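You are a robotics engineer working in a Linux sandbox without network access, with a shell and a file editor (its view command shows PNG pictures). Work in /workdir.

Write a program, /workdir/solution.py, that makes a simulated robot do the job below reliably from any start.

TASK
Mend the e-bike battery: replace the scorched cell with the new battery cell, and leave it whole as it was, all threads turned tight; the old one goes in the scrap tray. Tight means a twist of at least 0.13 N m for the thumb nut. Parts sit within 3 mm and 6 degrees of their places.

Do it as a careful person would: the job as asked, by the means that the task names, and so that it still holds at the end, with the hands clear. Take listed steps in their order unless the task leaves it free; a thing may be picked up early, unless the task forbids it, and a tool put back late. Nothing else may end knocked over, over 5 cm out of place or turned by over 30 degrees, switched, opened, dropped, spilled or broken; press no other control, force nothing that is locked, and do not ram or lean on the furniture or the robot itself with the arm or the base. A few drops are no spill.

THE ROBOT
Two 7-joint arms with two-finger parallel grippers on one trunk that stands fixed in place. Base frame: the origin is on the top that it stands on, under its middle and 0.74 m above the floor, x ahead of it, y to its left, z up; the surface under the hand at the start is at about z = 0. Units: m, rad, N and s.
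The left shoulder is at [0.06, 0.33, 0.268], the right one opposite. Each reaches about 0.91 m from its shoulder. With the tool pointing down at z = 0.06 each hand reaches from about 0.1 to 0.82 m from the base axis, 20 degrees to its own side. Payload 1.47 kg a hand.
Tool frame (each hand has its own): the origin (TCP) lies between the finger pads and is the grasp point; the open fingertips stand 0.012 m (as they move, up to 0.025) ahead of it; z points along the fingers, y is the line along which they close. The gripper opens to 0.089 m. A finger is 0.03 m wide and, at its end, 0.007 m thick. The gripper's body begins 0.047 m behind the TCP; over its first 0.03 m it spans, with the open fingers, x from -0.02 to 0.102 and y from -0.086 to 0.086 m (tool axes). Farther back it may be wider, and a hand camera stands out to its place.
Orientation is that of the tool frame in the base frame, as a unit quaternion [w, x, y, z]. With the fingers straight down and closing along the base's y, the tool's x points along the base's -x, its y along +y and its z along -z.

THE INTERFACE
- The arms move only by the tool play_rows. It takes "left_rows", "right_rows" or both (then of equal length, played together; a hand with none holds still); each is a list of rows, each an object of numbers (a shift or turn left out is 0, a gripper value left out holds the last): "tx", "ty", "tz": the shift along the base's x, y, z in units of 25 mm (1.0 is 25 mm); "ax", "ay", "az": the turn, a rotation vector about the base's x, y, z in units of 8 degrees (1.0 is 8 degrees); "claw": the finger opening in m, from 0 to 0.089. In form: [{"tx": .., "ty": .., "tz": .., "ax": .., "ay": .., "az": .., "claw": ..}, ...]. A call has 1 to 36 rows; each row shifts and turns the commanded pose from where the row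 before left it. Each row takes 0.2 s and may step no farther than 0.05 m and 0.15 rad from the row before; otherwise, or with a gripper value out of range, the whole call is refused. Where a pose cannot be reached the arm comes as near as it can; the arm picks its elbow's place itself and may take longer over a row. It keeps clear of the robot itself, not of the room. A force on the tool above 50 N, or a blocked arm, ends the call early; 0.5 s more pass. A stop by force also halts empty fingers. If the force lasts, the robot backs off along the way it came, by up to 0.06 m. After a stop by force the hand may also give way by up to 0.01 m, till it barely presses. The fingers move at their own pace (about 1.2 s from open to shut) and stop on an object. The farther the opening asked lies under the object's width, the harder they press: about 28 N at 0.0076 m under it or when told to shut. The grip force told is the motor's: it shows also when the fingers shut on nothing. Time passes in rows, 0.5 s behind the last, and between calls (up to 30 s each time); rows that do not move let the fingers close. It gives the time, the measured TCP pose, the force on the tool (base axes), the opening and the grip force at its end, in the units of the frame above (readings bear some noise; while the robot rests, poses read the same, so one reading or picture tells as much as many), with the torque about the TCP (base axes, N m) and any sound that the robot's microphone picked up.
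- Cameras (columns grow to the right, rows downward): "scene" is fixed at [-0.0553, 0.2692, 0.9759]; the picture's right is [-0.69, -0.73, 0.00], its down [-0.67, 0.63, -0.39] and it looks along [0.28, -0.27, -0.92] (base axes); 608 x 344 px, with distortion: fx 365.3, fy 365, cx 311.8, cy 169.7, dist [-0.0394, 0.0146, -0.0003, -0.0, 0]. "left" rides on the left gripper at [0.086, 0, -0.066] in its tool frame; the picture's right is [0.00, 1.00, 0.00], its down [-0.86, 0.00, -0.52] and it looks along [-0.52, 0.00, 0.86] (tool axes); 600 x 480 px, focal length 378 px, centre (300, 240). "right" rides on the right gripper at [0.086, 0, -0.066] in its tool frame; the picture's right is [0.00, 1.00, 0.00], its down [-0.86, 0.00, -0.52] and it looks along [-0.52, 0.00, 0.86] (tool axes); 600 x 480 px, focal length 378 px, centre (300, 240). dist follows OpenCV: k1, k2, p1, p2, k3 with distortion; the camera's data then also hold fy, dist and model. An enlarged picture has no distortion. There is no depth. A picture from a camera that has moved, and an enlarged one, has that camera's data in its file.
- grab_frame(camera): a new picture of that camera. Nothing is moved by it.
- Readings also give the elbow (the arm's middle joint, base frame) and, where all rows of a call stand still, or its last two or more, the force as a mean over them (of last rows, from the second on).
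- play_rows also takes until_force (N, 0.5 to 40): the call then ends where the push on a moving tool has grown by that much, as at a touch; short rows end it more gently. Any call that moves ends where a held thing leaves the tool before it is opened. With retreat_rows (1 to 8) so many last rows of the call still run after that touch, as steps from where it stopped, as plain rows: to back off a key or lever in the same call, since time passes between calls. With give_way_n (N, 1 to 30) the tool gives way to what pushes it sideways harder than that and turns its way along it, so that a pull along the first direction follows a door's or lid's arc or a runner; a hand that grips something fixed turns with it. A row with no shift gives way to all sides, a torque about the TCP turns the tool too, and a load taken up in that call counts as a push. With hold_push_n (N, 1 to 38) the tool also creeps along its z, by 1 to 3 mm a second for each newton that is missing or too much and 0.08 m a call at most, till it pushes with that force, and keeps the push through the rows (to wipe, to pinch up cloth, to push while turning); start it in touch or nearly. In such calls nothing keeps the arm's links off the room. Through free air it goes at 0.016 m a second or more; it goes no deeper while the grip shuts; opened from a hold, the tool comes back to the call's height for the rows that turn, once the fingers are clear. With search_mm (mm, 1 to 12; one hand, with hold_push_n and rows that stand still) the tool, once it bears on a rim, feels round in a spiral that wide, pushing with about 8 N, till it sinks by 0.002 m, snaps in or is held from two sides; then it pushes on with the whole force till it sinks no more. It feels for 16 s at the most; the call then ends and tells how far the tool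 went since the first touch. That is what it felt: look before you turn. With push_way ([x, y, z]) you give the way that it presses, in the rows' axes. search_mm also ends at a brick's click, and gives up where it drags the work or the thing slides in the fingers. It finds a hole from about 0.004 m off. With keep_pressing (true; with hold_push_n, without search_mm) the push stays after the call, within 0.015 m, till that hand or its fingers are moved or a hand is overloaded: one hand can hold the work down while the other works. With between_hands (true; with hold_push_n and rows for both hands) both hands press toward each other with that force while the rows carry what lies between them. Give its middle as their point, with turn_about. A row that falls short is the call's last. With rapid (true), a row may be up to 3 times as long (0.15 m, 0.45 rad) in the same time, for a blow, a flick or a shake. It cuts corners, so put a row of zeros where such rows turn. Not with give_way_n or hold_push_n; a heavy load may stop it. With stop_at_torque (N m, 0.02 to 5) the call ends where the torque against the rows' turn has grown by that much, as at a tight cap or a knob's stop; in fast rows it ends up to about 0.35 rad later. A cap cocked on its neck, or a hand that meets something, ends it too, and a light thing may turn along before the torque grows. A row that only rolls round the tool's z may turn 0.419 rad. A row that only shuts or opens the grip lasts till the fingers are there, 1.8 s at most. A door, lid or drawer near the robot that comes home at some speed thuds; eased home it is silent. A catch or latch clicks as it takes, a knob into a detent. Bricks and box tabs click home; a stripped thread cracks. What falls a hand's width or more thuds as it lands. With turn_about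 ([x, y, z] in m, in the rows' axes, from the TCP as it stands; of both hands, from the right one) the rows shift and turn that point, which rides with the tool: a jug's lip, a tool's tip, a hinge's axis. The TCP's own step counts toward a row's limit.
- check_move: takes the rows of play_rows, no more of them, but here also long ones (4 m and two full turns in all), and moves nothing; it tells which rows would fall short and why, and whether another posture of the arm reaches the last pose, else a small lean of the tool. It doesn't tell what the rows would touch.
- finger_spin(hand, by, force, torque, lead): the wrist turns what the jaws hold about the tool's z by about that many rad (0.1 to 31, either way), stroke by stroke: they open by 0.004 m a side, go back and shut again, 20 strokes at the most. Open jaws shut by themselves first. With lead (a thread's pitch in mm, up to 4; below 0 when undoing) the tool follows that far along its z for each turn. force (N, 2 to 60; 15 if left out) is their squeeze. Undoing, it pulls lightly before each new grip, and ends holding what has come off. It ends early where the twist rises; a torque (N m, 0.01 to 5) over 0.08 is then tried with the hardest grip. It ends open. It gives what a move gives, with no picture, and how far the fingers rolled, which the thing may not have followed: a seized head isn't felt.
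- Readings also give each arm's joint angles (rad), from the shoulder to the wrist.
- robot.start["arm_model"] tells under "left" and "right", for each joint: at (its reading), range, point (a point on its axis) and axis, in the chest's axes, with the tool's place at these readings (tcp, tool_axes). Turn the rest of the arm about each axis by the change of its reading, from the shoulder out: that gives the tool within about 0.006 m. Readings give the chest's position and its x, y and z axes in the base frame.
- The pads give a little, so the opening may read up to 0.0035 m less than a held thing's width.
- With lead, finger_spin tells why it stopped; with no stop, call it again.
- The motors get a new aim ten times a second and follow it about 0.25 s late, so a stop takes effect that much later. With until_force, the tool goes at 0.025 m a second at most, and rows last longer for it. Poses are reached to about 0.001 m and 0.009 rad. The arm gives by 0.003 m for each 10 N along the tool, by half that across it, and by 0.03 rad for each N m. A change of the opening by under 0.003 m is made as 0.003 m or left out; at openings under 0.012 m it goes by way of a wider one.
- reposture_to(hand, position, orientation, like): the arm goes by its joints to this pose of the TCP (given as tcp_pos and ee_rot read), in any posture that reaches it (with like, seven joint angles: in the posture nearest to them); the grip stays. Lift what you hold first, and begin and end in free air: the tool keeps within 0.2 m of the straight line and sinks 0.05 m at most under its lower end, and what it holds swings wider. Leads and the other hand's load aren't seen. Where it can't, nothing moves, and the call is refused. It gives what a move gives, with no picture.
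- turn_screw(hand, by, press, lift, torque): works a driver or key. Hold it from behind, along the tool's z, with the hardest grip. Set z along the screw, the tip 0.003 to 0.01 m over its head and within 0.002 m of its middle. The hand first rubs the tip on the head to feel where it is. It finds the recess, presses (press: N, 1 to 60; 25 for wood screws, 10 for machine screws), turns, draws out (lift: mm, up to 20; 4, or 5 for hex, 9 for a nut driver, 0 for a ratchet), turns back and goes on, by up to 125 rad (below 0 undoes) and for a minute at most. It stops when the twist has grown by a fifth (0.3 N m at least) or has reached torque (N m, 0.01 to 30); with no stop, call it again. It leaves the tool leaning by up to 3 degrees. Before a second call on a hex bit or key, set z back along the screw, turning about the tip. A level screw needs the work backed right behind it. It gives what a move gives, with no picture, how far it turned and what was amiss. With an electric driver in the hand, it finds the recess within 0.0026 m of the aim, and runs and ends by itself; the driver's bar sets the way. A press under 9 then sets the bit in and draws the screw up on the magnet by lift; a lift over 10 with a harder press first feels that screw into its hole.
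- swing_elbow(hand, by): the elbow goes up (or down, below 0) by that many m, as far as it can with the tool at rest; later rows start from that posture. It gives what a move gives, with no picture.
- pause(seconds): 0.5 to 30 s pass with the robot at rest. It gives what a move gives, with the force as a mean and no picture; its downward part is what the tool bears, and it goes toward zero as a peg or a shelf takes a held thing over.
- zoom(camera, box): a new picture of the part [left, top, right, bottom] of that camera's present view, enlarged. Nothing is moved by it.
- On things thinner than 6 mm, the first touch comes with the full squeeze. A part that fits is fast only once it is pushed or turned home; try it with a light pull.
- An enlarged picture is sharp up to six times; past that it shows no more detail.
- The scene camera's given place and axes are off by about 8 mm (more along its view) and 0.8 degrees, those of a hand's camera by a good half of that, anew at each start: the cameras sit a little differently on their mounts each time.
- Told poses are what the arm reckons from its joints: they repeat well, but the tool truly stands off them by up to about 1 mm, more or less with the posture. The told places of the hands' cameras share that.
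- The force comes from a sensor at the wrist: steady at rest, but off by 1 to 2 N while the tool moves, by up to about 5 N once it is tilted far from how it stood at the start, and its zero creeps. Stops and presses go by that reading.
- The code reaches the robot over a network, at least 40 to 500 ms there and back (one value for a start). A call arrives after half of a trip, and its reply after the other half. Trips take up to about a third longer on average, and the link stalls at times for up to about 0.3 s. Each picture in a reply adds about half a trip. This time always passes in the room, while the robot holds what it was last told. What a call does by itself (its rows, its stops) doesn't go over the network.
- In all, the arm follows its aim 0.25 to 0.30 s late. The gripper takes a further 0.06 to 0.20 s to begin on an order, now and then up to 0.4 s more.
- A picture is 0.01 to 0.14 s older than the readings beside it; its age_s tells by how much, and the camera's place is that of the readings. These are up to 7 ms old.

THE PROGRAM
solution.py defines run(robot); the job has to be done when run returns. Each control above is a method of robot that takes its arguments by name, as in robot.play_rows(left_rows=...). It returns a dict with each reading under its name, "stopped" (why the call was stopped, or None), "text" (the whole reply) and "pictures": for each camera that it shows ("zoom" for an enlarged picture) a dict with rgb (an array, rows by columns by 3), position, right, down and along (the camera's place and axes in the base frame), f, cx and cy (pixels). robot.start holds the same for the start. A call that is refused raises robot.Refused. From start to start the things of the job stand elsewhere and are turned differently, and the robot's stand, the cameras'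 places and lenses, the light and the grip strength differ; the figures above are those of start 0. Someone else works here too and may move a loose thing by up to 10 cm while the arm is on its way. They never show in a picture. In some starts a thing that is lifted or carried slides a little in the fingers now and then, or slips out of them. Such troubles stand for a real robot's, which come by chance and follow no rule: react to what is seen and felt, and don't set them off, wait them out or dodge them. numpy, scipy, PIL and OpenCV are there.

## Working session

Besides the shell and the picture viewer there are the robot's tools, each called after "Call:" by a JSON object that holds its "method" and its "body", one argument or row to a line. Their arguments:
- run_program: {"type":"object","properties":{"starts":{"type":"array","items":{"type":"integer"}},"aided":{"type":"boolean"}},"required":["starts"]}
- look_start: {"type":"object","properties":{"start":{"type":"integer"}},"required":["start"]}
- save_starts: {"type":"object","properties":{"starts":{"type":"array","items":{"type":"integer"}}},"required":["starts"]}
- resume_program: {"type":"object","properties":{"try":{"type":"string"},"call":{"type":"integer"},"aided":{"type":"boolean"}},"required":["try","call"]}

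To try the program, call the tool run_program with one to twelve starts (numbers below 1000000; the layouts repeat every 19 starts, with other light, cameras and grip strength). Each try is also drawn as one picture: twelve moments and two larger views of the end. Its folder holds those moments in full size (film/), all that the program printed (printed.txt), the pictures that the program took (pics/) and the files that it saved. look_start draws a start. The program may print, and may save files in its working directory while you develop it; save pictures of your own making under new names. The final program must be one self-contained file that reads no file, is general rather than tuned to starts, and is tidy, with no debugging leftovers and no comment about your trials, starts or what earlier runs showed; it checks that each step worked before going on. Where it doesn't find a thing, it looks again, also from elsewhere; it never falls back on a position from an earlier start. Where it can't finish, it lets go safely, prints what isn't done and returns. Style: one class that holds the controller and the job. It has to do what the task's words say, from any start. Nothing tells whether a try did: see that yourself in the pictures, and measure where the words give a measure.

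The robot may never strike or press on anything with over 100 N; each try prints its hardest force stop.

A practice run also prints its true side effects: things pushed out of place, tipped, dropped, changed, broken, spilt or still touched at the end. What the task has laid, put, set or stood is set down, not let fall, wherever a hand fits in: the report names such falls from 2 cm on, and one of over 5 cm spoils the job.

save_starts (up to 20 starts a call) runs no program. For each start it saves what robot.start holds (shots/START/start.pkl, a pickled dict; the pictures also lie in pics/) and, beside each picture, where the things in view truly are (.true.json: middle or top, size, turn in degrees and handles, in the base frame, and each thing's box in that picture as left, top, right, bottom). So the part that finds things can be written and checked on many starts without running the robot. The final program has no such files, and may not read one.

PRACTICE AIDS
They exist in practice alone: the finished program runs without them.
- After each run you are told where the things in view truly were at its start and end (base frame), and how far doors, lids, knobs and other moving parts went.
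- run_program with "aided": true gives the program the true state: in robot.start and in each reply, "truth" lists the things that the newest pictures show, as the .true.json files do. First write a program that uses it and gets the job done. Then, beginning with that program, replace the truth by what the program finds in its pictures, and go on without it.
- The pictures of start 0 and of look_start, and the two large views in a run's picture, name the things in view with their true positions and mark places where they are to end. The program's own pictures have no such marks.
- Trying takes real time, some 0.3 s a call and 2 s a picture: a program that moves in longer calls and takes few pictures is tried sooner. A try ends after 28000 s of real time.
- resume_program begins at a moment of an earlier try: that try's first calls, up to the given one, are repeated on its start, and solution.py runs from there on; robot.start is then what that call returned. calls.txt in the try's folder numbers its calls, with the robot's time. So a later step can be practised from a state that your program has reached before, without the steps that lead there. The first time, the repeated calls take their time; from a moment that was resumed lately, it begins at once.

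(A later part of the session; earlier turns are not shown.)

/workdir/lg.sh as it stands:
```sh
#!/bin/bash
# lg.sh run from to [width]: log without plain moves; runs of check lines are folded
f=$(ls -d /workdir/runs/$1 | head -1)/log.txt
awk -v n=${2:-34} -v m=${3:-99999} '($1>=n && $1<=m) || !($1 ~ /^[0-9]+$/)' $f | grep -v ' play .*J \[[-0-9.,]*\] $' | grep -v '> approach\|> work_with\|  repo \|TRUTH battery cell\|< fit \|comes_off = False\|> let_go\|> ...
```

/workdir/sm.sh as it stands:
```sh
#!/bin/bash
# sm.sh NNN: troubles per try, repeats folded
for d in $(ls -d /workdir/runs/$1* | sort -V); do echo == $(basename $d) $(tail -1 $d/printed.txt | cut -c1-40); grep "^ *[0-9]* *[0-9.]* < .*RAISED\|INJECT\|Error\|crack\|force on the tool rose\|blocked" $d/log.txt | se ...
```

View /workdir/tmp/a.png

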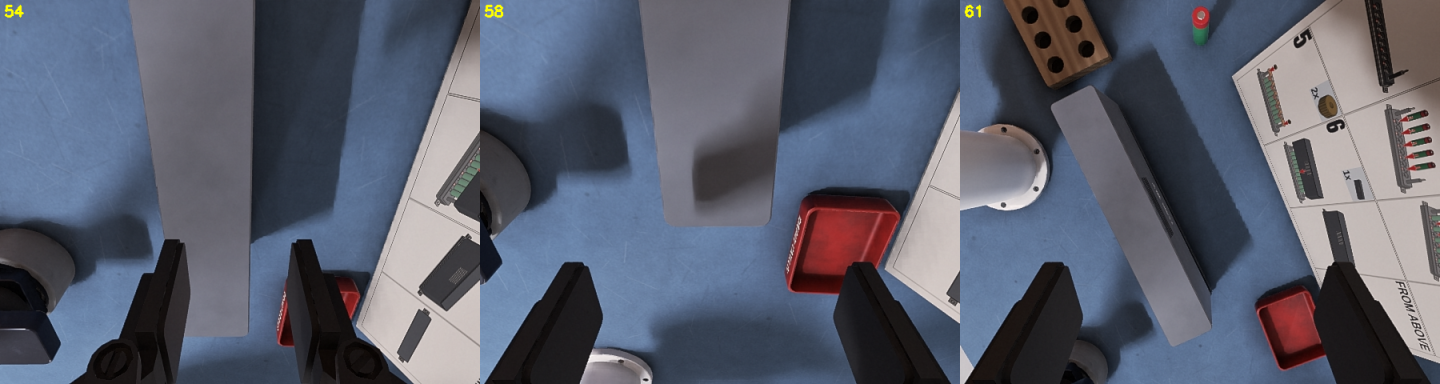

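Call:
{"method": "run_program", "body": {
  "starts": [242,243,244,245,246,247,248,249,250,251,252,253],
  "aided": true
}}

```text
start 242: the program ran to its end; ended at 928 s after 488 calls; force stops 0; side effects: none; picture: runs/046_start242/film.png
truly, at the start (base frame, m): battery cell middle [0.154, 0.226, 0.035], turned -45.0 degrees; battery cover middle [0.275, 0.03, 0.06], turned -90.0 degrees; pack scrap top [0.376, 0.003, 0.004], turned 89.0 degrees; battery leaflet middle [0.581, -0.081, 0.133], turned -100.0 degrees; scrap tray middle [0.376, 0.003, 0.013], turned 89.0 degrees; cell block middle [0.275, 0.36, 0.011], turned -90.0 degrees
truly, at the end (base frame, m): battery cell middle [0.274, 0.042, 0.043], turned -148.0 degrees; battery cover middle [0.275, 0.03, 0.06], turned -90.0 degrees; scorched cell middle [0.375, 0.005, 0.039], turned -134.0 degrees; pack scrap top [0.376, 0.003, 0.004], turned 89.0 degrees; battery leaflet middle [0.581, -0.081, 0.133], turned -100.0 degrees
The battery is mended.

start 243: the program ran to its end; ended at 1004 s after 736 calls; force stops 0; side effects: none; picture: runs/046_start243/film.png
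truly, at the start (base frame, m): battery cell middle [0.33, 0.149, 0.035], turned 93.0 degrees; battery cover middle [0.225, 0.08, 0.06], turned -90.0 degrees; pack scrap top [0.199, -0.169, 0.004], turned -90.0 degrees; battery leaflet middle [0.495, 0.021, 0.133], turned -78.0 degrees; scrap tray middle [0.199, -0.169, 0.013], turned -90.0 degrees; cell block middle [0.225, 0.41, 0.011], turned -90.0 degrees
truly, at the end (base frame, m): 
Stopped because the second nut cannot be brought to its place. Not done: put the second nut back on; put the first nut back on; put the cover back on

start 244: the program ran to its end; ended at 528 s after 240 calls; force stops 0; side effects: none; picture: runs/046_start244/film.png
truly, at the start (base frame, m): battery cell middle [0.178, 0.047, 0.035], turned 148.0 degrees; battery cover middle [0.275, 0.03, 0.06], turned -90.0 degrees; pack scrap top [0.157, -0.16, 0.004], turned -66.0 degrees; battery leaflet middle [0.52, 0.039, 0.133], turned -75.0 degrees; scrap tray middle [0.157, -0.16, 0.013], turned -66.0 degrees
truly, at the end (base frame, m): battery cell middle [0.275, 0.138, 0.043], turned -90.0 degrees; battery cell middle [0.275, 0.114, 0.043], turned -90.0 degrees; battery cell middle [0.275, 0.09, 0.043], turned -90.0 degrees; battery cell middle [0.275, 0.066, 0.043], turned -90.0 degrees; battery cell middle [0.178, 0.047, 0.035], turned 148.0 degrees; battery cell middle [0.275, 0.018, 0.043], turned -90.0 degrees; battery cell middle [0.275, -0.006, 0.043], turned -90.0 degrees; battery cell middle [0.275, -0.03, 0.043], turned -90.0 degrees; battery cell middle [0.275, -0.054, 0.043], turned -90.0 degrees; battery cell middle [0.275, -0.078, 0.043], turned -90.0 degrees; contact rail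 middle [0.321, -0.459, 0.005], turned 180.0 degrees; thumb nut middle [0.379, -0.099, 0.007], turned 6.0 degrees; thumb nut middle [0.34, -0.22, 0.007], turned -30.0 degrees; battery cover middle [0.41, -0.34, 0.046], turned 180.0 degrees; scorched cell middle [0.324, 0.04, 0.024], turned -92.0 degrees; pack scrap top [0.157, -0.16, 0.004], turned -66.0 degrees
Stopped because there is no way to the old cell. Not done: put the scorched cell in the scrap tray; fit the new cell; put the bar back on; put the second nut back on; put the first nut back on; put the cover back on

start 245: the program ran to its end; ended at 659 s after 368 calls; force stops 0; side effects: none; picture: runs/046_start245/film.png
truly, at the start (base frame, m): battery cell middle [0.188, 0.028, 0.035], turned 70.0 degrees; battery cover middle [0.275, 0.03, 0.06], turned -90.0 degrees; pack scrap top [0.159, -0.239, 0.004], turned -96.0 degrees; battery leaflet middle [0.583, -0.027, 0.133], turned -100.0 degrees; cell block middle [0.275, 0.36, 0.011], turned -90.0 degrees; scrap tray middle [0.159, -0.239, 0.013], turned -96.0 degrees
truly, at the end (base frame, m): 
Stopped because the second nut does not go into its seat. Not done: put the second nut back on; put the first nut back on; put the cover back on

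start 246: the program ran to its end; ended at 803 s after 386 calls; force stops 0; side effects: none; picture: runs/046_start246/film.png
truly, at the start (base frame, m): battery cell middle [0.232, 0.197, 0.035], turned 17.0 degrees; battery cover middle [0.175, 0.03, 0.06], turned -90.0 degrees; pack scrap top [0.299, -0.229, 0.004], turned -51.0 degrees; battery leaflet middle [0.505, 0.107, 0.133], turned -93.0 degrees; scrap tray middle [0.299, -0.229, 0.013], turned -51.0 degrees
truly, at the end (base frame, m): battery cell middle [0.176, 0.042, 0.043], turned -13.0 degrees; battery cover middle [0.175, 0.03, 0.06], turned -90.0 degrees; scorched cell middle [0.298, -0.229, 0.039], turned -157.0 degrees; pack scrap top [0.299, -0.229, 0.004], turned -51.0 degrees; scrap tray middle [0.299, -0.229, 0.013], turned -51.0 degrees
The battery is mended.

start 247: the program ran to its end; ended at 855 s after 364 calls; force stops 0; side effects: none; picture: runs/046_start247/film.png
truly, at the start (base frame, m): battery cell middle [0.003, 0.233, 0.035], turned -59.0 degrees; battery cover middle [0.225, 0.08, 0.06], turned -90.0 degrees; pack scrap top [0.175, -0.213, 0.004], turned -69.0 degrees; battery leaflet middle [0.472, 0.137, 0.133], turned -101.0 degrees; scrap tray middle [0.175, -0.213, 0.013], turned -69.0 degrees; cell block middle [0.225, 0.41, 0.011], turned -90.0 degrees
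truly, at the end (base frame, m): 
Stopped because the bar does not stay in sight. Not done: put the bar back on; put the second nut back on; put the first nut back on; put the cover back on

start 248: the program ran to its end; ended at 869 s after 436 calls; force stops 0; side effects: none; picture: runs/046_start248/film.png
truly, at the start (base frame, m): battery cell middle [0.413, 0.312, 0.035], turned 170.0 degrees; battery cover middle [0.275, 0.03, 0.06], turned -90.0 degrees; pack scrap top [0.148, -0.179, 0.004], turned -97.0 degrees; battery leaflet middle [0.585, 0.021, 0.133], turned -100.0 degrees; scrap tray middle [0.148, -0.179, 0.013], turned -97.0 degrees
truly, at the end (base frame, m): battery cell middle [0.275, 0.042, 0.043], turned 139.0 degrees; battery cover middle [0.275, 0.03, 0.06], turned -90.0 degrees; scorched cell middle [0.148, -0.178, 0.039], turned -120.0 degrees; pack scrap top [0.148, -0.179, 0.004], turned -97.0 degrees
The battery is mended.

start 249: the program ran to its end; ended at 1062 s after 541 calls; force stops 0; side effects: none; picture: runs/046_start249/film.png
truly, at the start (base frame, m): battery cell middle [0.12, -0.036, 0.035], turned -122.0 degrees; battery cover middle [0.275, 0.03, 0.06], turned -90.0 degrees; pack scrap top [0.164, -0.206, 0.004], turned -72.0 degrees; battery leaflet middle [0.512, -0.03, 0.133], turned -79.0 degrees; scrap tray middle [0.164, -0.206, 0.013], turned -72.0 degrees; cell block middle [0.275, 0.36, 0.011], turned -90.0 degrees
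truly, at the end (base frame, m): battery cover middle [0.275, 0.03, 0.06], turned -90.0 degrees; scorched cell middle [0.165, -0.205, 0.039], turned -130.0 degrees; pack scrap top [0.164, -0.206, 0.004], turned -72.0 degrees; battery leaflet middle [0.512, -0.03, 0.133], turned -79.0 degrees; scrap tray middle [0.164, -0.206, 0.013], turned -72.0 degrees
The battery is mended.

start 250: the program ran to its end; ended at 393 s after 159 calls; force stops 0; side effects: none; picture: runs/046_start250/film.png
truly, at the start (base frame, m): battery cell middle [0.136, 0.144, 0.035], turned -12.0 degrees; battery cover middle [0.275, 0.13, 0.06], turned -90.0 degrees; pack scrap top [0.337, -0.177, 0.004], turned -66.0 degrees; battery leaflet middle [0.462, 0.264, 0.133], turned -89.0 degrees; cell block middle [0.275, 0.46, 0.011], turned -90.0 degrees; scrap tray middle [0.337, -0.177, 0.013], turned -66.0 degrees
truly, at the end (base frame, m): 
Stopped because there is no way to the second nut. Not done: take the second nut off; take the bar off; find the scorched cell; put the scorched cell in the scrap tray; fit the new cell; put the bar back on; put the second nut back on; put the first nut back on; put the cover back on

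start 251: the program ran to its end; ended at 745 s after 419 calls; force stops 0; side effects: none; picture: runs/046_start251/film.png
truly, at the start (base frame, m): battery cell middle [0.4, 0.372, 0.035], turned 24.0 degrees; battery cover middle [0.225, 0.18, 0.06], turned -90.0 degrees; pack scrap top [0.341, -0.077, 0.004], turned -94.0 degrees; battery leaflet middle [0.507, 0.091, 0.133], turned -92.0 degrees; scrap tray middle [0.341, -0.077, 0.013], turned -94.0 degrees; cell block middle [0.225, 0.51, 0.011], turned -90.0 degrees
truly, at the end (base frame, m): 
Stopped because there is no way to the first nut. Not done: put the first nut back on; put the cover back on

start 252: the program ran to its end; ended at 1474 s after 496 calls; force stops 0; side effects: none; picture: runs/046_start252/film.png
truly, at the start (base frame, m): battery cell middle [0.366, 0.053, 0.035], turned 165.0 degrees; battery cover middle [0.275, 0.18, 0.06], turned -90.0 degrees; pack scrap top [0.294, -0.145, 0.004], turned -90.0 degrees; battery leaflet middle [0.556, 0.299, 0.133], turned -71.0 degrees; cell block middle [0.275, 0.51, 0.011], turned -90.0 degrees; scrap tray middle [0.294, -0.145, 0.013], turned -90.0 degrees
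truly, at the end (base frame, m): 
Stopped because the cover does not stay in sight. Not done: put the cover back on

start 253: the program ran to its end; ended at 1063 s after 449 calls; force stops 0; side effects: none; picture: runs/046_start253/film.png
truly, at the start (base frame, m): battery cover middle [0.225, 0.18, 0.06], turned -90.0 degrees; pack scrap top [0.165, -0.137, 0.004], turned -108.0 degrees; battery leaflet middle [0.509, 0.139, 0.133], turned -107.0 degrees; scrap tray middle [0.165, -0.137, 0.013], turned -108.0 degrees
truly, at the end (base frame, m): battery cell middle [0.224, 0.193, 0.043], turned -11.0 degrees; battery cell middle [0.225, 0.072, 0.043], turned -90.0 degrees; contact rail middle [0.226, 0.18, 0.083], turned -90.0 degrees; thumb nut middle [0.225, 0.043, 0.094], turned 19.0 degrees; battery cover middle [0.225, 0.18, 0.06], turned -90.0 degrees; scorched cell middle [0.182, -0.136, 0.015], turned -18.0 degrees; pack scrap top [0.168, -0.137, 0.004], turned -109.0 degrees
The battery is mended.
```

```bash
cd /workdir; ./sm.sh 046 | cut -c1-330
```

```text
== 046_start242 The battery is mended.
49 INJECT cover 5 of 16; 51 the cover slipped; 232 INJECT new cell 9 of 15; 234 the new cell slipped
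== 046_start243 Stopped because the second nut cannot be
240 INJECT second nut 14 of 18; 242 the second nut slipped; 312 INJECT second nut 1 of 9; 314 the second nut slipped; 389 the second nut cannot be brought to its place x2; 496 INJECT second nut 0 of 9; 498 the second nut slipped; 573 the second nut cannot be brought to its place x3
== 046_start244 Stopped because there is no way to the o
172 INJECT old cell 1 of 17; 174 the old cell slipped; 201 there is no way to the old cell x3
== 046_start245 Stopped because the second nut does not
88 the first nut slipped; 151 INJECT second nut 12 of 18; 153 the second nut slipped; 298 the second nut does not go into its seat x3
== 046_start246 The battery is mended.
204 the new cell slipped
== 046_start247 Stopped because the bar does not stay in
128 INJECT second nut 8 of 25; 130 the second nut slipped; 152 INJECT bar 3 of 11; 154 the bar slipped; 301 the bar does not stay in sight x3
== 046_start248 The battery is mended.
49 the cover slipped; 252 the second nut does not go into its seat x2; 405 the cover has slid in the fingers
== 046_start249 The battery is mended.
88 INJECT first nut 8 of 17; 90 the first nut slipped; 147 INJECT bar 1 of 16; 149 the bar slipped; 167 INJECT bar 6 of 17; 169 the bar slipped; 225 INJECT new cell 3 of 13; 227 the new cell slipped; 333 the bar sits askew in the hand x2; 373 the fingers met something on the way to the bar
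== 046_start250 Stopped because there is no way to the s
123 INJECT second nut 7 of 36; 125 the second nut slipped; 136 there is no way to the second nut x3
== 046_start251 Stopped because there is no way to the f
88 INJECT first nut 2 of 18; 90 the first nut slipped; 178 INJECT old cell 11 of 19; 180 the old cell slipped; 256 INJECT bar 9 of 14; 258 the bar slipped; 381 the first nut slipped; 396 there is no way to the first nut x3
== 046_start252 Stopped because the cover does not stay
49 INJECT cover 8 of 17; 51 the cover slipped; 412 the cover does not stay in sight x3
== 046_start253 The battery is mended.
185 INJECT old cell 17 of 23; 187 the old cell slipped; 211 INJECT old cell 1 of 5; 213 the old cell slipped; 232 the fingers met something on the way to the old cell
```

```bash
cd /workdir; ./lg.sh 046_start243 238 392 170 | grep -v 'check:\|checks\|approach =\| play \|touch_down\|> pick\|> put \|> fetch\|> put_on\|> measure' | head -70
```

```text
 239 467.8 > screw_on second nut
 239 467.8 > seat ~ 0.007
 240 467.8 INJECT second nut 14 of 18
 242 473.3 < approach RAISED the second nut slipped out of the fingers
 242 473.3 < seat RAISED the second nut slipped out of the fingers
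 242 473.3 < screw_on RAISED the second nut slipped out of the fingers
 242 473.3 < put_on RAISED the second nut slipped out of the fingers
 242 473.3 > recover
 245 475.6 < spot second nut [<view 245>] [0.2259 0.2171 0.1234 -16.6654 -0.1465] 0.3 = [[0.2141 0.193 0.0929 0. 0.], 0.7382] 
 249 481.1 TRUTH contact rail [0.225, 0.079, 0.083] -90.0 0
 249 481.1 TRUTH thumb nut [0.215, 0.193, 0.094] 57.0 0
 249 481.1 TRUTH thumb nut [0.11, 0.099, 0.007] 35.0 0
 249 481.1 < spot second nut [<view 249>] [0.2141 0.193 0.0929 0. 0.] 0.14 = [[0.2149 0.1932 0.0929 0. 0.], 0.8291] 
 252 482.3 TRUTH thumb nut [0.215, 0.193, 0.094] 57.0 0
 252 482.3 TRUTH thumb nut [0.11, 0.099, 0.007] 35.0 0
 257 489.6 > put_aside
 263 497.7 < spot second nut [<view 263>] [0.3101 0.2202 0.0052 -150.093 0.] 0.14 = [[0.3101 0.2208 0.006 -150.093 0.], 0.9773] 
 267 500.6 < spot second nut [<view 267>] [0.3101 0.2208 0.006 -150.093 0.] 0.14 = [[0.3098 0.2207 0.006 -180. 0.], 0.9545] 
 275 509.5 > put_aside
 281 517.0 < spot second nut [<view 281>] [0.3107 0.221 0.0068 -149.731 0.] 0.14 = [[0.3102 0.2208 0.006 -180. 0.], 0.9773] 
 285 520.0 < spot second nut [<view 285>] [0.3102 0.2208 0.006 -180. 0.] 0.14 = [[0.3099 0.2209 0.006 -180. 0.], 1] 
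 293 528.8 > put_aside
 299 536.4 < spot second nut [<view 299>] [0.3107 0.2202 0.0064 -149.8716 0.] 0.14 = [[0.3098 0.2199 0.006 -149.8716 0.], 0.9545] 
 303 539.4 < spot second nut [<view 303>] [0.3098 0.2199 0.006 -149.8716 0.] 0.14 = [[0.3097 0.22 0.006 -180. 0.], 1] 
 311 548.1 > put_aside
 312 548.1 INJECT second nut 1 of 9
 314 551.1 < approach RAISED the second nut slipped out of the fingers
 314 551.1 < put RAISED the second nut slipped out of the fingers
 314 551.1 < put_aside RAISED the second nut slipped out of the fingers
 314 551.1 < put_on RAISED the second nut slipped out of the fingers
 314 551.1 > recover
 317 553.8 < spot second nut [<view 317>] [0.3098 0.2198 0.0892 -144.4714 0.0742] 0.3 = [[0.329 0.1833 0.006 -180. 0.], 1] 
 321 559.8 < spot second nut [<view 321>] [0.329 0.1833 0.006 -180. 0.] 0.14 = [[0.3245 0.1832 0.006 -180. 0.], 1] 
 329 568.5 > put_aside
 335 578.9 < spot second nut [<view 335>] [0.3008 0.2215 0.0063 -149.9819 0.] 0.14 = [[0.2993 0.2208 0.006 -149.9819 0.], 0.9773] 
 339 581.8 < spot second nut [<view 339>] [0.2993 0.2208 0.006 -149.9819 0.] 0.14 = [[0.2991 0.2212 0.006 -180. 0.], 1] 
 347 590.6 > put_aside
 353 597.8 < spot second nut [<view 353>] [0.3094 0.2208 0.0065 -149.8715 0.] 0.14 = [[0.3087 0.2204 0.006 -149.8715 0.], 0.9773] 
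 357 600.8 < spot second nut [<view 357>] [0.3087 0.2204 0.006 -149.8715 0.] 0.14 = [[0.3085 0.2206 0.006 -149.8715 0.], 0.9318] 
 365 609.4 > put_aside
 371 616.9 < spot second nut [<view 371>] [0.3107 0.2201 0.0062 -150.2035 0.] 0.14 = [[0.3096 0.2201 0.006 -180. 0.], 0.9091] 
 375 619.8 < spot second nut [<view 375>] [0.3096 0.2201 0.006 -180. 0.] 0.14 = [[0.3096 0.2202 0.006 -180. 0.], 0.9773] 
 383 628.3 > put_aside
 389 635.5 < spot second nut [<view 389>] [0.31 0.2208 0.0062 -149.731 0.] 0.14 = [[0.3093 0.2217 0.006 -149.731 0.], 0.9318] 
 389 635.5 < put_on RAISED the second nut cannot be brought to its place
 389 635.5 > recover
```

```bash
cd /workdir; ./lg.sh 046_start245 150 330 250 | grep -v 'check:\|checks\|approach =\|> pick\|> put \|> fetch\|> put_on\|> measure' | grep 'nut\|touch_down\|search' | head -50; ./lg.sh 046_start248 240 300 300 | grep -v 'check:\|checks\|approach =\|> pick\|> put \|> fetch\|> put_on\|> measure' | grep 'nut\|touch_down\|search' | head -30
```

```text
 151 337.8 INJECT second nut 12 of 18
 153 343.0 < approach RAISED the second nut slipped out of the fingers
 153 343.0 < put RAISED the second nut slipped out of the fingers
 153 343.0 < put_aside RAISED the second nut slipped out of the fingers
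 153 343.0 < take_off RAISED the second nut slipped out of the fingers
 156 345.5 < spot second nut [<view 156>] [0.1702 0.1203 0.0875 -105.1147 0.3426] 0.3 = [[0.1821 0.1262 0.006 -180. 0.], 0.9091] 
 156 345.5 > take_off second nut
 160 349.9 TRUTH thumb nut [0.471, -0.4, 0.007] -61.0 0
 163 352.9 TRUTH thumb nut [0.182, 0.126, 0.007] -177.0 0
 174 370.2 < touch_down [0.38 -0.2502 0.028 -90.2455 0.5468] = -8.206e-05 
 198 404.5 < touch_down [0.17 -0.06 0.07 -104.9533 0.] = 0.0006005 
 221 430.7 < touch_down [0.1605 -0.2364 0.0732 -137.033 -20.6667] = 0.007972 
 222 431.8 < touch_down [0.1605 -0.2364 0.0732 -137.033 -20.6667] 8 = 0.008072 
 250 467.2 < touch_down [0.276 0.0411 0.0784 -89.9533 0.] = 0.0159 
 251 469.0 < touch_down [0.276 0.0411 0.0784 -89.9533 0.] 6 = -0.0007952 
 260 481.6 TRUTH thumb nut [0.471, -0.4, 0.007] -61.0 0
 273 501.9 < touch_down [0.2758 0.0304 0.1057 -90.4005 -0.099] = 0.0001213 
 279 508.2 < spot second nut [<view 279>] [0.1821 0.1262 0.006 -180. 0.] 0.14 = [[0.1829 0.1267 0.006 -180. 0.], 1] 
 289 520.8 > screw_on second nut
 294 526.9 < touch_down [0.2749 0.167 0.1145 -23.3791 0.] = 0.0108 
 295 528.0 < touch_down [0.2749 0.167 0.1145 -23.3791 0.] 6 = 0.0108 
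 296 534.0 play 3 {'hold_push_n': 8, 'search_mm': 5, 'push_way': [0, 0, -1]} aim [0.2753 0.1672 0.1253 -23.316 0.4259] at [0.2751, 0.1668, 0.1248] w 0.0205 g 27.6 F [0.0, 0.6, 0.9] J [0.6,0.4,0.6,1.9,-0.3,0.9,-1.4] !! the right tool went since the fi
 298 535.9 < seat RAISED the second nut does not go into its seat
 298 535.9 < screw_on RAISED the second nut does not go into its seat
 298 535.9 < put_on RAISED the second nut does not go into its seat
 301 544.0 < touch_down [0.34 -0.25 0.0275 -164.9533 0.] = 0.0059 
 302 545.1 < touch_down [0.34 -0.25 0.0275 -164.9533 0.] 8 = 0.0059 
 305 547.5 TRUTH thumb nut [0.34, -0.249, 0.007] 61.0 0
 305 547.5 < spot second nut [<view 305>] [0.3402 -0.2486 0.0119 -164.8256 0.] 0.14 = [[0.3425 -0.2481 0.0119 -180. 0.], 0.92] 
 309 551.7 < spot second nut [<view 309>] [0.3425 -0.2481 0.0119 -180. 0.] 0.14 = [[0.3425 -0.2502 0.0119 -180. 0.], 0.92] 
 319 564.0 > screw_on second nut
 324 572.3 < touch_down [0.2749 0.167 0.1145 -23.3791 0.] = 0.0109 
 325 573.5 < touch_down [0.2749 0.167 0.1145 -23.3791 0.] 6 = 0.0109 
 326 590.7 play 3 {'hold_push_n': 8, 'search_mm': 5, 'push_way': [0, 0, -1]} aim [0.2756 0.1667 0.1254 -23.5413 0.4721] at [0.2751, 0.1674, 0.1231] w 0.0205 g 27.4 F [6.4, -4.7, 8.0] J [0.6,0.4,0.6,1.9,-0.3,0.9,-1.4] !! the right tool went since the 
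 328 592.8 < seat RAISED the second nut does not go into its seat
 328 592.8 < screw_on RAISED the second nut does not go into its seat
 328 592.8 < put_on RAISED the second nut does not go into its seat
 243 475.3 > screw_on second nut
 248 482.4 < touch_down [0.2754 0.1667 0.1145 -23.4492 0.] = 0.0087 
 249 483.5 < touch_down [0.2754 0.1667 0.1145 -23.4492 0.] 6 = 0.0086 
 250 490.4 play 3 {'hold_push_n': 8, 'search_mm': 5, 'push_way': [0, 0, -1]} aim [0.275 0.166 0.1231 -23.4289 -0.089] at [0.2748, 0.1656, 0.1227] w 0.0195 g 28.0 F [0.5, 0.8, 0.5] J [0.9,0.3,0.2,1.9,-0.1,0.9,-1.5] !! the right tool went since the first touch: [-0.0001, -0.0005, -0.0005] | stopped in
 252 492.7 < seat RAISED the second nut does not go into its seat
 252 492.7 < screw_on RAISED the second nut does not go into its seat
 252 492.7 < put_on RAISED the second nut does not go into its seat
 255 499.2 < touch_down [0.16 0.01 0.0275 -105.1015 0.] = 0.0034 
 256 500.4 < touch_down [0.16 0.01 0.0275 -105.1015 0.] 8 = 0.0034 
 259 502.8 < spot second nut [<view 259>] [0.1596 0.0098 0.0094 -104.9537 0.] 0.14 = [[0.1607 0.013 0.0094 -180. 0.], 0.92] 
 263 506.6 < spot second nut [<view 263>] [0.1607 0.013 0.0094 -180. 0.] 0.14 = [[0.1624 0.0129 0.0094 -180. 0.], 0.92] 
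 273 519.3 > screw_on second nut
 278 526.2 < touch_down [0.2754 0.1667 0.1145 -23.4492 0.] = 0.0103 
 279 527.5 < touch_down [0.2754 0.1667 0.1145 -23.4492 0.] 6 = 0.008301 
 280 534.1 play 3 {'hold_push_n': 8, 'search_mm': 5, 'push_way': [0, 0, -1]} aim [0.2757 0.1663 0.1228 -23.6531 0.2008] at [0.275, 0.1651, 0.1224] w 0.0195 g 28.3 F [0.3, 0.0, 0.8] J [0.8,0.4,0.4,1.9,-0.2,0.9,-1.4] !! the right tool went since the first touch: [-0.0007, -0.0013, -0.0002] | stopped i
 282 536.2 < seat RAISED the second nut does not go into its seat
 282 536.2 < screw_on RAISED the second nut does not go into its seat
 282 536.2 < put_on RAISED the second nut does not go into its seat
 285 542.8 < touch_down [0.16 0.01 0.0275 -105.1015 0.] = 0.003001 
 286 543.9 < touch_down [0.16 0.01 0.0275 -105.1015 0.] 8 = 0.002901 
 289 546.3 < spot second nut [<view 289>] [0.1598 0.0108 0.0089 -105.1144 0.] 0.14 = [[0.1605 0.0126 0.006 -180. 0.], 1] 
 293 550.2 < spot second nut [<view 293>] [0.1605 0.0126 0.006 -180. 0.] 0.14 = [[0.1614 0.0125 0.006 -180. 0.], 1] 
```

```bash
cd /workdir && wc -l src/*.py && cat build.sh && cat src/a_head.py src/b_motion.py
```

```text
  161 src/a_head.py
  202 src/b_motion.py
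  241 src/c_vision.py
  390 src/d_plan.py
  325 src/e_handle.py
  156 src/f_job.py
  126 src/z_dev.py
 1601 total
#!/bin/bash
cd /workdir/src
cat a_head.py b_motion.py c_vision.py d_plan.py e_handle.py f_job.py > ../final.py
if [ "$1" = final ]; then cp ../final.py ../solution.py; else cat ../final.py z_dev.py $2 > ../solution.py; fi
cat ../final.py z_dev.py > ../devsol.py
cd ..; python -c "import ast;ast.parse(open('solution.py').read())"; wc -l final.py
"""Mend the e-bike battery: swap its scorched cell for the new one and close it up again.

A pose is an array [x, y, z, yaw, tilt] in metres and degrees. For a thing it gives its middle; tilt 0
is upright. For a hand it gives the TCP; tilt 0 is fingers down, with the camera looking toward yaw,
and a tilt above 0 swings the fingers to the camera's side.
"""
import contextlib
import functools
import itertools

import cv2
import numpy as np
from scipy import ndimage
from scipy.optimize import least_squares
from scipy.spatial.transform import Rotation

# The things: size, colour, grip point over the middle, TCP behind the grip point, finger opening, and how far
# a grip may lean and lie aside of the middle.
ASIDES = (0, 0.005, 0.009, 0.012)
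CELL = dict(size=(0.021, 0.021, 0.07), rise=0.023, behind=0.012, opening=0.042, lean=45, asides=ASIDES,
            round=True)
NUT = dict(size=(0.02, 0.02, 0.012), colour='brass', rise=0.0, behind=0.0215, opening=0.04, lean=30, asides=ASIDES,
           round=True)
STUD = dict(size=(0.01, 0.01, 0.098), round=True)
THINGS = {
    'cover': dict(size=(0.313, 0.056, 0.092), colour='grey', rise=0.024, behind=0.0, opening=0.089, lean=15,
                  asides=(0, 0.04, 0.08), round=False),
    'bar': dict(size=(0.293, 0.024, 0.0085), colour='orange', rise=0.0, behind=0.0232, opening=0.045, lean=15,
                asides=(0, 0.04, 0.08, 0.12), round=False),
    'first nut': NUT, 'second nut': NUT,
    'new cell': dict(CELL, colour='green'), 'old cell': dict(CELL, colour='brown'),
    'tray': dict(size=(0.11, 0.085, 0.026), colour='red', round=False),
    'base': dict(size=(0.35, 0.056, 0.024), round=False),
    'row': dict(size=(0.24, 0.022, 0.078), round=False),
    'first stud': STUD, 'second stud': STUD,
}
# The battery: where its parts sit (along its axis, height of their middle) and its small measures.
SEATS = {'cover': (0.0, 0.06), 'bar': (0.0, 0.0823), 'first nut': (0.137, 0.093), 'second nut': (-0.137, 0.093)}
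FIXTURES = {'base': (0.0, 0.012), 'row': (0.0, 0.039), 'first stud': (0.137, 0.049), 'second stud': (-0.137, 0.049)}
CELL_SITES, CELL_HEIGHT, RED_END = (np.arange(10) - 4.5) * 0.024, 0.043, 0.014
PLATES, PLATE_SIZE = (np.arange(5) - 2) * 0.048, (0.036, 0.0105, 0.0)
THREAD_PITCH, THREAD_LENGTH, TRAY_FLOOR, TIPPED = 0.0008, 0.0045, 0.004, 66
# The hand camera in the tool frame, and the points of an open finger that bound it in the picture.
LENS_PLACE = {'left': (0.0864, 0.0, -0.0669), 'right': (0.0864, 0.0, -0.0663)}
LENS_AXES = np.array([[0.0, -0.85605, -0.5169], [1.0, 0.0, 0.0], [0.0, -0.5169, 0.85605]])
PAD_EDGE, FINGER_END = np.array([-0.0189, 0.0444, 0.007]), np.array([0.0146, 0.051, 0.012])
# The map of the table, the height above which the hands move freely, and where they look from.
MAP_CORNER, MAP_STEP, MAP_SHAPE = np.array([-0.2, -0.75]), 0.005, (200, 320)
TRAVEL_HEIGHT, CLUTTER_TOP, SAFE_HEIGHT, WALL = 0.14, 0.29, 0.36, 1.0
NODE, YAWS = 4, np.arange(-495, 136, 15)
WRIST, SHOULDER, POST, TURN, WIDE, GIVE = 0.27, 0.268, 0.04, 7.0, 0.089, 0.0005
LOOKOUTS = {
    'left': ((0.38, 0.33, 0), (0.27, 0.1, 0), (0.42, 0.2, 25), (0.41, 0.35, 50), (0.27, 0.45, 10)),
    'right': ((0.38, -0.3, 0), (0.41, -0.36, 50), (0.42, -0.15, 45), (0.4, 0.05, 25), (0.3, 0.17, 25),
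              (0.22, 0.02, 0), (0.27, -0.12, 0)),
}
MORE_LOOKOUTS = {
    'left': ((0.15, 0.06, 0), (0.35, 0.05, 50), (0.3, 0.44, 50), (0.33, 0.22, 0), (0.42, 0.42, 0)),
    'right': ((0.1, -0.07, 45), (0.17, 0.08, 45), (0.32, 0.08, 50), (0.42, -0.2, 0), (0.4, -0.42, 15)),
}
# Grips on a lying cell: those that can stand it up, others across it, and those by its ends. Each kind gives the
# hand's turns from the cell's yaw with its tilts, the grip points in the cell's frame, and the finger opening.
LYING_GRIPS = (
    (((180, 45), (180, 60), (0, -35)), ((0, 0, 0.02),), 0.032),
    ([(turn, tilt) for tilt in (0, 15, -15, 30, 45) for turn in (0, 180)], [(0, 0, z) for z in (0.02, 0, -0.02)], 0.032),
    ([(turn, tilt) for tilt in (0, 15, -15, 30, 45) for turn in (90, -90)], [(0, y, 0) for y in (0, 0.013, -0.013)], WIDE),
)


def pose(place, yaw=0.0, tilt=0.0):
    return np.array([*place[:3], yaw, tilt], float)


def shifted(start, by=(0, 0, 0), yaw=0.0):
    return start + pose(by, yaw)


def raised(start, by):
    return shifted(start, (0, 0, by))


def axes(of):
    """A thing's axes, as columns."""
    yaw, tilt = np.radians(of[3:5])
    return cv2.Rodrigues(np.array([0, 0, yaw]))[0] @ cv2.Rodrigues(np.array([0, tilt, 0]))[0]


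def tool_axes(of):
    return axes(of) * [-1, 1, -1]


def backed(tool, by):
    """A tool pose drawn back along its fingers."""
    return shifted(tool, -by * tool_axes(tool)[:, 2])


def placed(points, at):
    return points @ axes(at).T + at[:3]


def wrap(degrees, span=360):
    return (degrees + span / 2) % span - span / 2


def bearing(vector):
    return np.degrees(np.arctan2(vector[1], vector[0]))


def apart(one, other):
    return np.linalg.norm(one[:2] - other[:2])


def ramp(value, zero, one):
    return np.clip((value - zero) / (one - zero), 0, 1)


def map_cells(points):
    cells = ((points - MAP_CORNER) / MAP_STEP).round().astype(int).clip(0, np.subtract(MAP_SHAPE, 1))
    return cells[..., 0], cells[..., 1]


def node_at(tool):
    return (np.abs(YAWS - tool[3]).argmin(), *np.array(map_cells(tool[:2] + NODE * MAP_STEP / 2)) // NODE)


def box(spans, spacing=1.0):
    """Points that fill a box given by its three (from, to) spans; by default only its corners."""
    ticks = [np.linspace(low, high, int(np.ceil(abs(high - low) / spacing)) + 1) for low, high in spans]
    return np.array(list(itertools.product(*ticks)))


def block(size, spacing=1.0):
    return box([(-side / 2, side / 2) for side in size], spacing)


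def filled(boxes):
    return np.concatenate([box(spans, 0.012) for spans in boxes])


def fingertip(width):
    """How far the fingertips stand ahead of the TCP at an opening."""
    return 0.025 - 0.013 * (max(width - 0.02, 0) / 0.069) ** 2


def finger_depth(width, tilt):
    """How far the lowest corner of a finger lies under the TCP."""
    return fingertip(width) * np.cos(np.radians(tilt)) + 0.015 * np.sin(np.radians(abs(tilt)))


def hand_boxes(width):
    """The boxes in the tool frame that hold the fingers at this opening, and those of the rest of the hand."""
    tip, half = fingertip(width), width / 2
    links = ((0.009, tip - 0.02, tip), (0.016, tip - 0.045, tip - 0.02), (0.028, tip - 0.065, tip - 0.045),
             (0.047, -0.1, tip - 0.065))
    fingers = [((-0.017, 0.017), (side * half, side * (half + thick)), (back, front))
               for side in (-1, 1) for thick, back, front in links]
    body = [((-0.028, 0.028), (-0.054, 0.054), (-0.13, -0.047)), ((0.028, 0.105), (-0.02, 0.02), (-0.1, -0.047)),
            ((-0.057, -0.028), (-0.02, 0.02), (-0.13, -0.085)), ((-0.045, 0.045), (-0.045, 0.045), (-0.25, -0.13))]
    return fingers, body


class BatteryMender:
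    """Controller and job. One hand works at a time; a step that goes wrong raises RuntimeError."""

    def __init__(self, robot):
        self.robot = robot
        self.reading = robot.start
        self.posts = {hand: np.array(robot.start['arm_model'][hand]['point'][0][:2]) for hand in LENS_PLACE}
        self.hand = self.aim = self.aim_axes = self.held = None
        self.lens_error = {hand: np.zeros(6) for hand in LENS_PLACE}
        self.table_tone = {}
        self.grid = MAP_CORNER + MAP_STEP * np.moveaxis(np.indices(MAP_SHAPE), 0, -1)
        self.heights = np.full(MAP_SHAPE, CLUTTER_TOP, np.float32)
        self.places, self.seats, self.lost, self.fallen, self.spent = {}, {}, [], set(), []
        self.battery = self.site = None

    # ---- Moving the working hand ----

    def call(self, control, **arguments):
        try:
            reply = getattr(self.robot, control)(**arguments)
        except self.robot.Refused as refusal:
            raise RuntimeError(f'{control} was refused: {refusal}') from None
        if 'left_tcp_pos' in reply:
            self.reading = reply
        return reply

    def sensed(self, what):
        return np.array(self.reading[f'{self.hand}_{what}'])

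    def radial_yaw(self, tool):
        """The yaw at which the wrist stands in the middle of its range."""
        return bearing(backed(tool, WRIST)[:2] - self.posts[self.hand]) - 180

    def unwound(self, tool):
        middle = self.radial_yaw(tool)
        return pose(tool, middle + wrap(tool[3] - middle), tool[4])

    def as_pose(self, place, matrix):
        yaw = bearing(matrix[:, 1]) - 90
        fingers = matrix[:, 2] @ tool_axes(pose(place, yaw))
        tool = pose(place, yaw, np.degrees(np.arctan2(fingers[0], fingers[2])))
        if self.aim is None:
            return self.unwound(tool)
        return pose(place, self.aim[3] + wrap(yaw - self.aim[3]), tool[4])

    def follow(self, view=None):
        """Take the measured pose, from the readings or more finely from a view, as the commanded one."""
        if view:
            place, matrix = view['tcp'], view['tool']
        else:
            place, matrix = self.sensed('tcp_pos'), Rotation.from_quat(np.roll(self.sensed('ee_rot'), -1)).as_matrix()
        self.aim, self.aim_axes = self.as_pose(place, matrix), matrix

    @staticmethod
    def between(start, goal, step, turn):
        span = goal - start
        count = int(np.ceil(max(1, np.linalg.norm(span[:3]) / step - 0.1, np.linalg.norm(span[3:]) / turn - 0.02)))
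        return [start + span * (k + 1) / count for k in range(count)]

    def rows(self, path, step, turn):
        """Rows through the poses of a path; a plain number in it is a finger opening, None a short rest."""
        rows, here, here_axes = [], self.aim, self.aim_axes
        for goal in path:
            if not isinstance(goal, np.ndarray):
                rows.append({} if goal is None else {'claw': goal})
                continue
            for there in self.between(here, goal, step, turn):
                there_axes = tool_axes(there)
                spin = np.degrees(Rotation.from_matrix(there_axes @ here_axes.T).as_rotvec())
                values = np.r_[(there - here)[:3] / 0.025, spin / 8].round(5).tolist()
                rows.append(dict(zip(('tx', 'ty', 'tz', 'ax', 'ay', 'az'), values)))
                here, here_axes = there, there_axes
        return rows

    def pace(self):
        return 0.025 if self.held else 0.04

    def move(self, *path, step=None, turn=TURN, slack=0.012, **guard):
        """Follow a path and check the outcome. Tells whether it ran to its end, which a guard may prevent."""
        rows = self.rows(path, step or self.pace(), turn)
        for goal in path:
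            if isinstance(goal, np.ndarray):
                self.aim, self.aim_axes = goal, tool_axes(goal)
        for first in range(0, len(rows), 36):
            reply = self.call('play_rows', **{self.hand + '_rows': rows[first:first + 36]}, **guard)
            stopped, cut_short = reply['stopped'], 'out of reach' in reply['text']
            if stopped or cut_short:
                break
        if not stopped and self.lag() > 0.004:
            self.call('pause', seconds=0.5)
        short = self.lag() > slack
        if stopped or cut_short or self.lag() > 0.004 and np.linalg.norm(self.sensed('force')) < 7:
            self.follow()
        self.check_load()
        if stopped and not guard:
            raise RuntimeError(f'the {self.hand} hand was stopped on its way')
        if short and not stopped:
            raise RuntimeError(f'the {self.hand} arm fell short')
        return not stopped

    def lag(self):
        return np.linalg.norm(self.sensed('tcp_pos') - self.aim[:3])

    def touch_down(self, goal, force=3.0):
        """Sink toward a pose till the hand feels a touch. Tells how far above the pose it came to rest."""
        self.move(raised(goal, -0.018), step=0.004, until_force=force)
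        return self.aim[2] - goal[2]

    def feel_for_hole(self):
        """Feel round till the held part sinks into its seat, then stop leaning on it."""
        self.move(*[None] * 3, slack=1, hold_push_n=8, search_mm=5, push_way=[0, 0, -1])
        self.follow()
        relaxed, self.aim = self.aim, shifted(self.aim, -GIVE * self.sensed('force') * (not self.reading['stopped']))
        self.move(relaxed)

    def check_load(self):
        if self.held and self.sensed('grip_width') < self.held['width'] - 0.006:
            name, self.places[self.held['name']] = self.held['name'], self.load_pose()
            self.held = None
            self.lost.append(name)
            self.fallen.add(name)
            raise RuntimeError(f'the {name} slipped out of the fingers')

    def load_pose(self):
        middle, twist = self.aim[:3] + tool_axes(self.aim) @ self.held['offset'], self.held['twist']
        return pose(middle, self.aim[3] + twist, -90 if twist else self.aim[4] - self.held['tilt'])

    def tool_for(self, place):
        """The tool pose that brings the held thing to a place."""
        tool = pose(place, place[3] - self.held['twist'], place[4] + self.held['tilt'])
        return shifted(tool, -tool_axes(tool) @ self.held['offset'])

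    def solved(self, joints, tool):
        """The joint angles that bring the hand to a pose near by with the least change, as the arm does it."""
        model = self.robot.start['arm_model'][self.hand]
        for _ in range(2):
            turn, shift, links = np.eye(3), np.array([0, 0, SHOULDER]), []
            for point, axis, angle in zip(model['point'], model['axis'], joints - model['at']):
                point, axis = turn @ point + shift, turn @ axis
                step = cv2.Rodrigues(axis * angle)[0]
                turn, shift = step @ turn, step @ (shift - point) + point
                links.append((point, axis))
            points, spindles = np.moveaxis(np.array(links), 1, 0)
            place, spin = turn @ model['tcp'] + shift, tool_axes(tool) @ model['tool_axes'] @ turn.T
            jacobian = np.hstack([np.cross(spindles, place - points), spindles]).T
            joints = joints + np.linalg.pinv(jacobian, 0.01) @ np.r_[tool[:3] - place, cv2.Rodrigues(spin)[0].ravel()]
        return joints

    def reposture(self, tool, joints):
        self.call('reposture_to', hand=self.hand, position=tool[:3].tolist(), like=list(map(float, joints)),
                  orientation=np.roll(Rotation.from_matrix(tool_axes(tool)).as_quat(), 1).tolist())
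        self.aim, self.aim_axes = tool, tool_axes(tool)

    def ease_elbow(self, path):
        """Swing the elbow beforehand if it would drift far to one side along a path. Tells whether it was swung."""
        tools = [tool for leg in zip([self.aim, *path], path) for tool in self.between(*leg, 0.05, 20)]

        def sway(joints):
            return max(abs(later[2]) for later in itertools.accumulate(tools, self.solved, initial=joints))

        joints, best = self.sensed('joint angles'), []
        least = sway(joints) - 0.3
        for side in (-1, 1) if least > 0.6 else ():
            steps = [joints]
            while len(steps) < 7:
                steps.append(self.solved(steps[-1] + 0.6 * side * np.eye(7)[2], self.aim))
                worst = sway(steps[-1]) + 0.04 * len(steps)
                if worst < least:
                    best, least = steps[1:], worst
        with contextlib.suppress(RuntimeError):
            for joints in best:
                self.reposture(self.aim, joints)
        self.check_load()
        return bool(best)

    def stand_ready(self):
        """Lift the hand clear and bring the arm into its plain posture, elbow up."""
        ready = pose((*(self.posts[self.hand] + [0.32, 0]), SAFE_HEIGHT), -180)
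        if self.aim[2] < CLUTTER_TOP:
            self.approach([[ready]])
        if self.aim[2] < SAFE_HEIGHT - 0.01:
            self.move(raised(self.aim, SAFE_HEIGHT - self.aim[2]), slack=0.1)
        self.reposture(raised(ready, 0.02), [0, -0.5, 0, 2.1, 0, 1.5, 0])

    def get_set(self, opening):
        """Before taking a thing: undo any swing of the elbow, and open the fingers."""
        if abs(self.sensed('joint angles')[2]) > 1.0:
            self.stand_ready()
        self.move(opening)

    def work_with(self, hand):
        """Change hands. The left arm rests high, with the bulge of its shoulder turned away from the battery."""
        if hand == self.hand:
            return
        if self.hand:
            self.stand_ready()
        if self.hand == 'left':
            self.reposture(pose((*(self.posts['left'] + [0.348, 0.127]), 0.56), -160), [1.75, -0.1, -2.1, 0.9, 0, 2.25, 0])
        self.hand, self.aim = hand, None
        self.follow()
        self.stand_ready()
```

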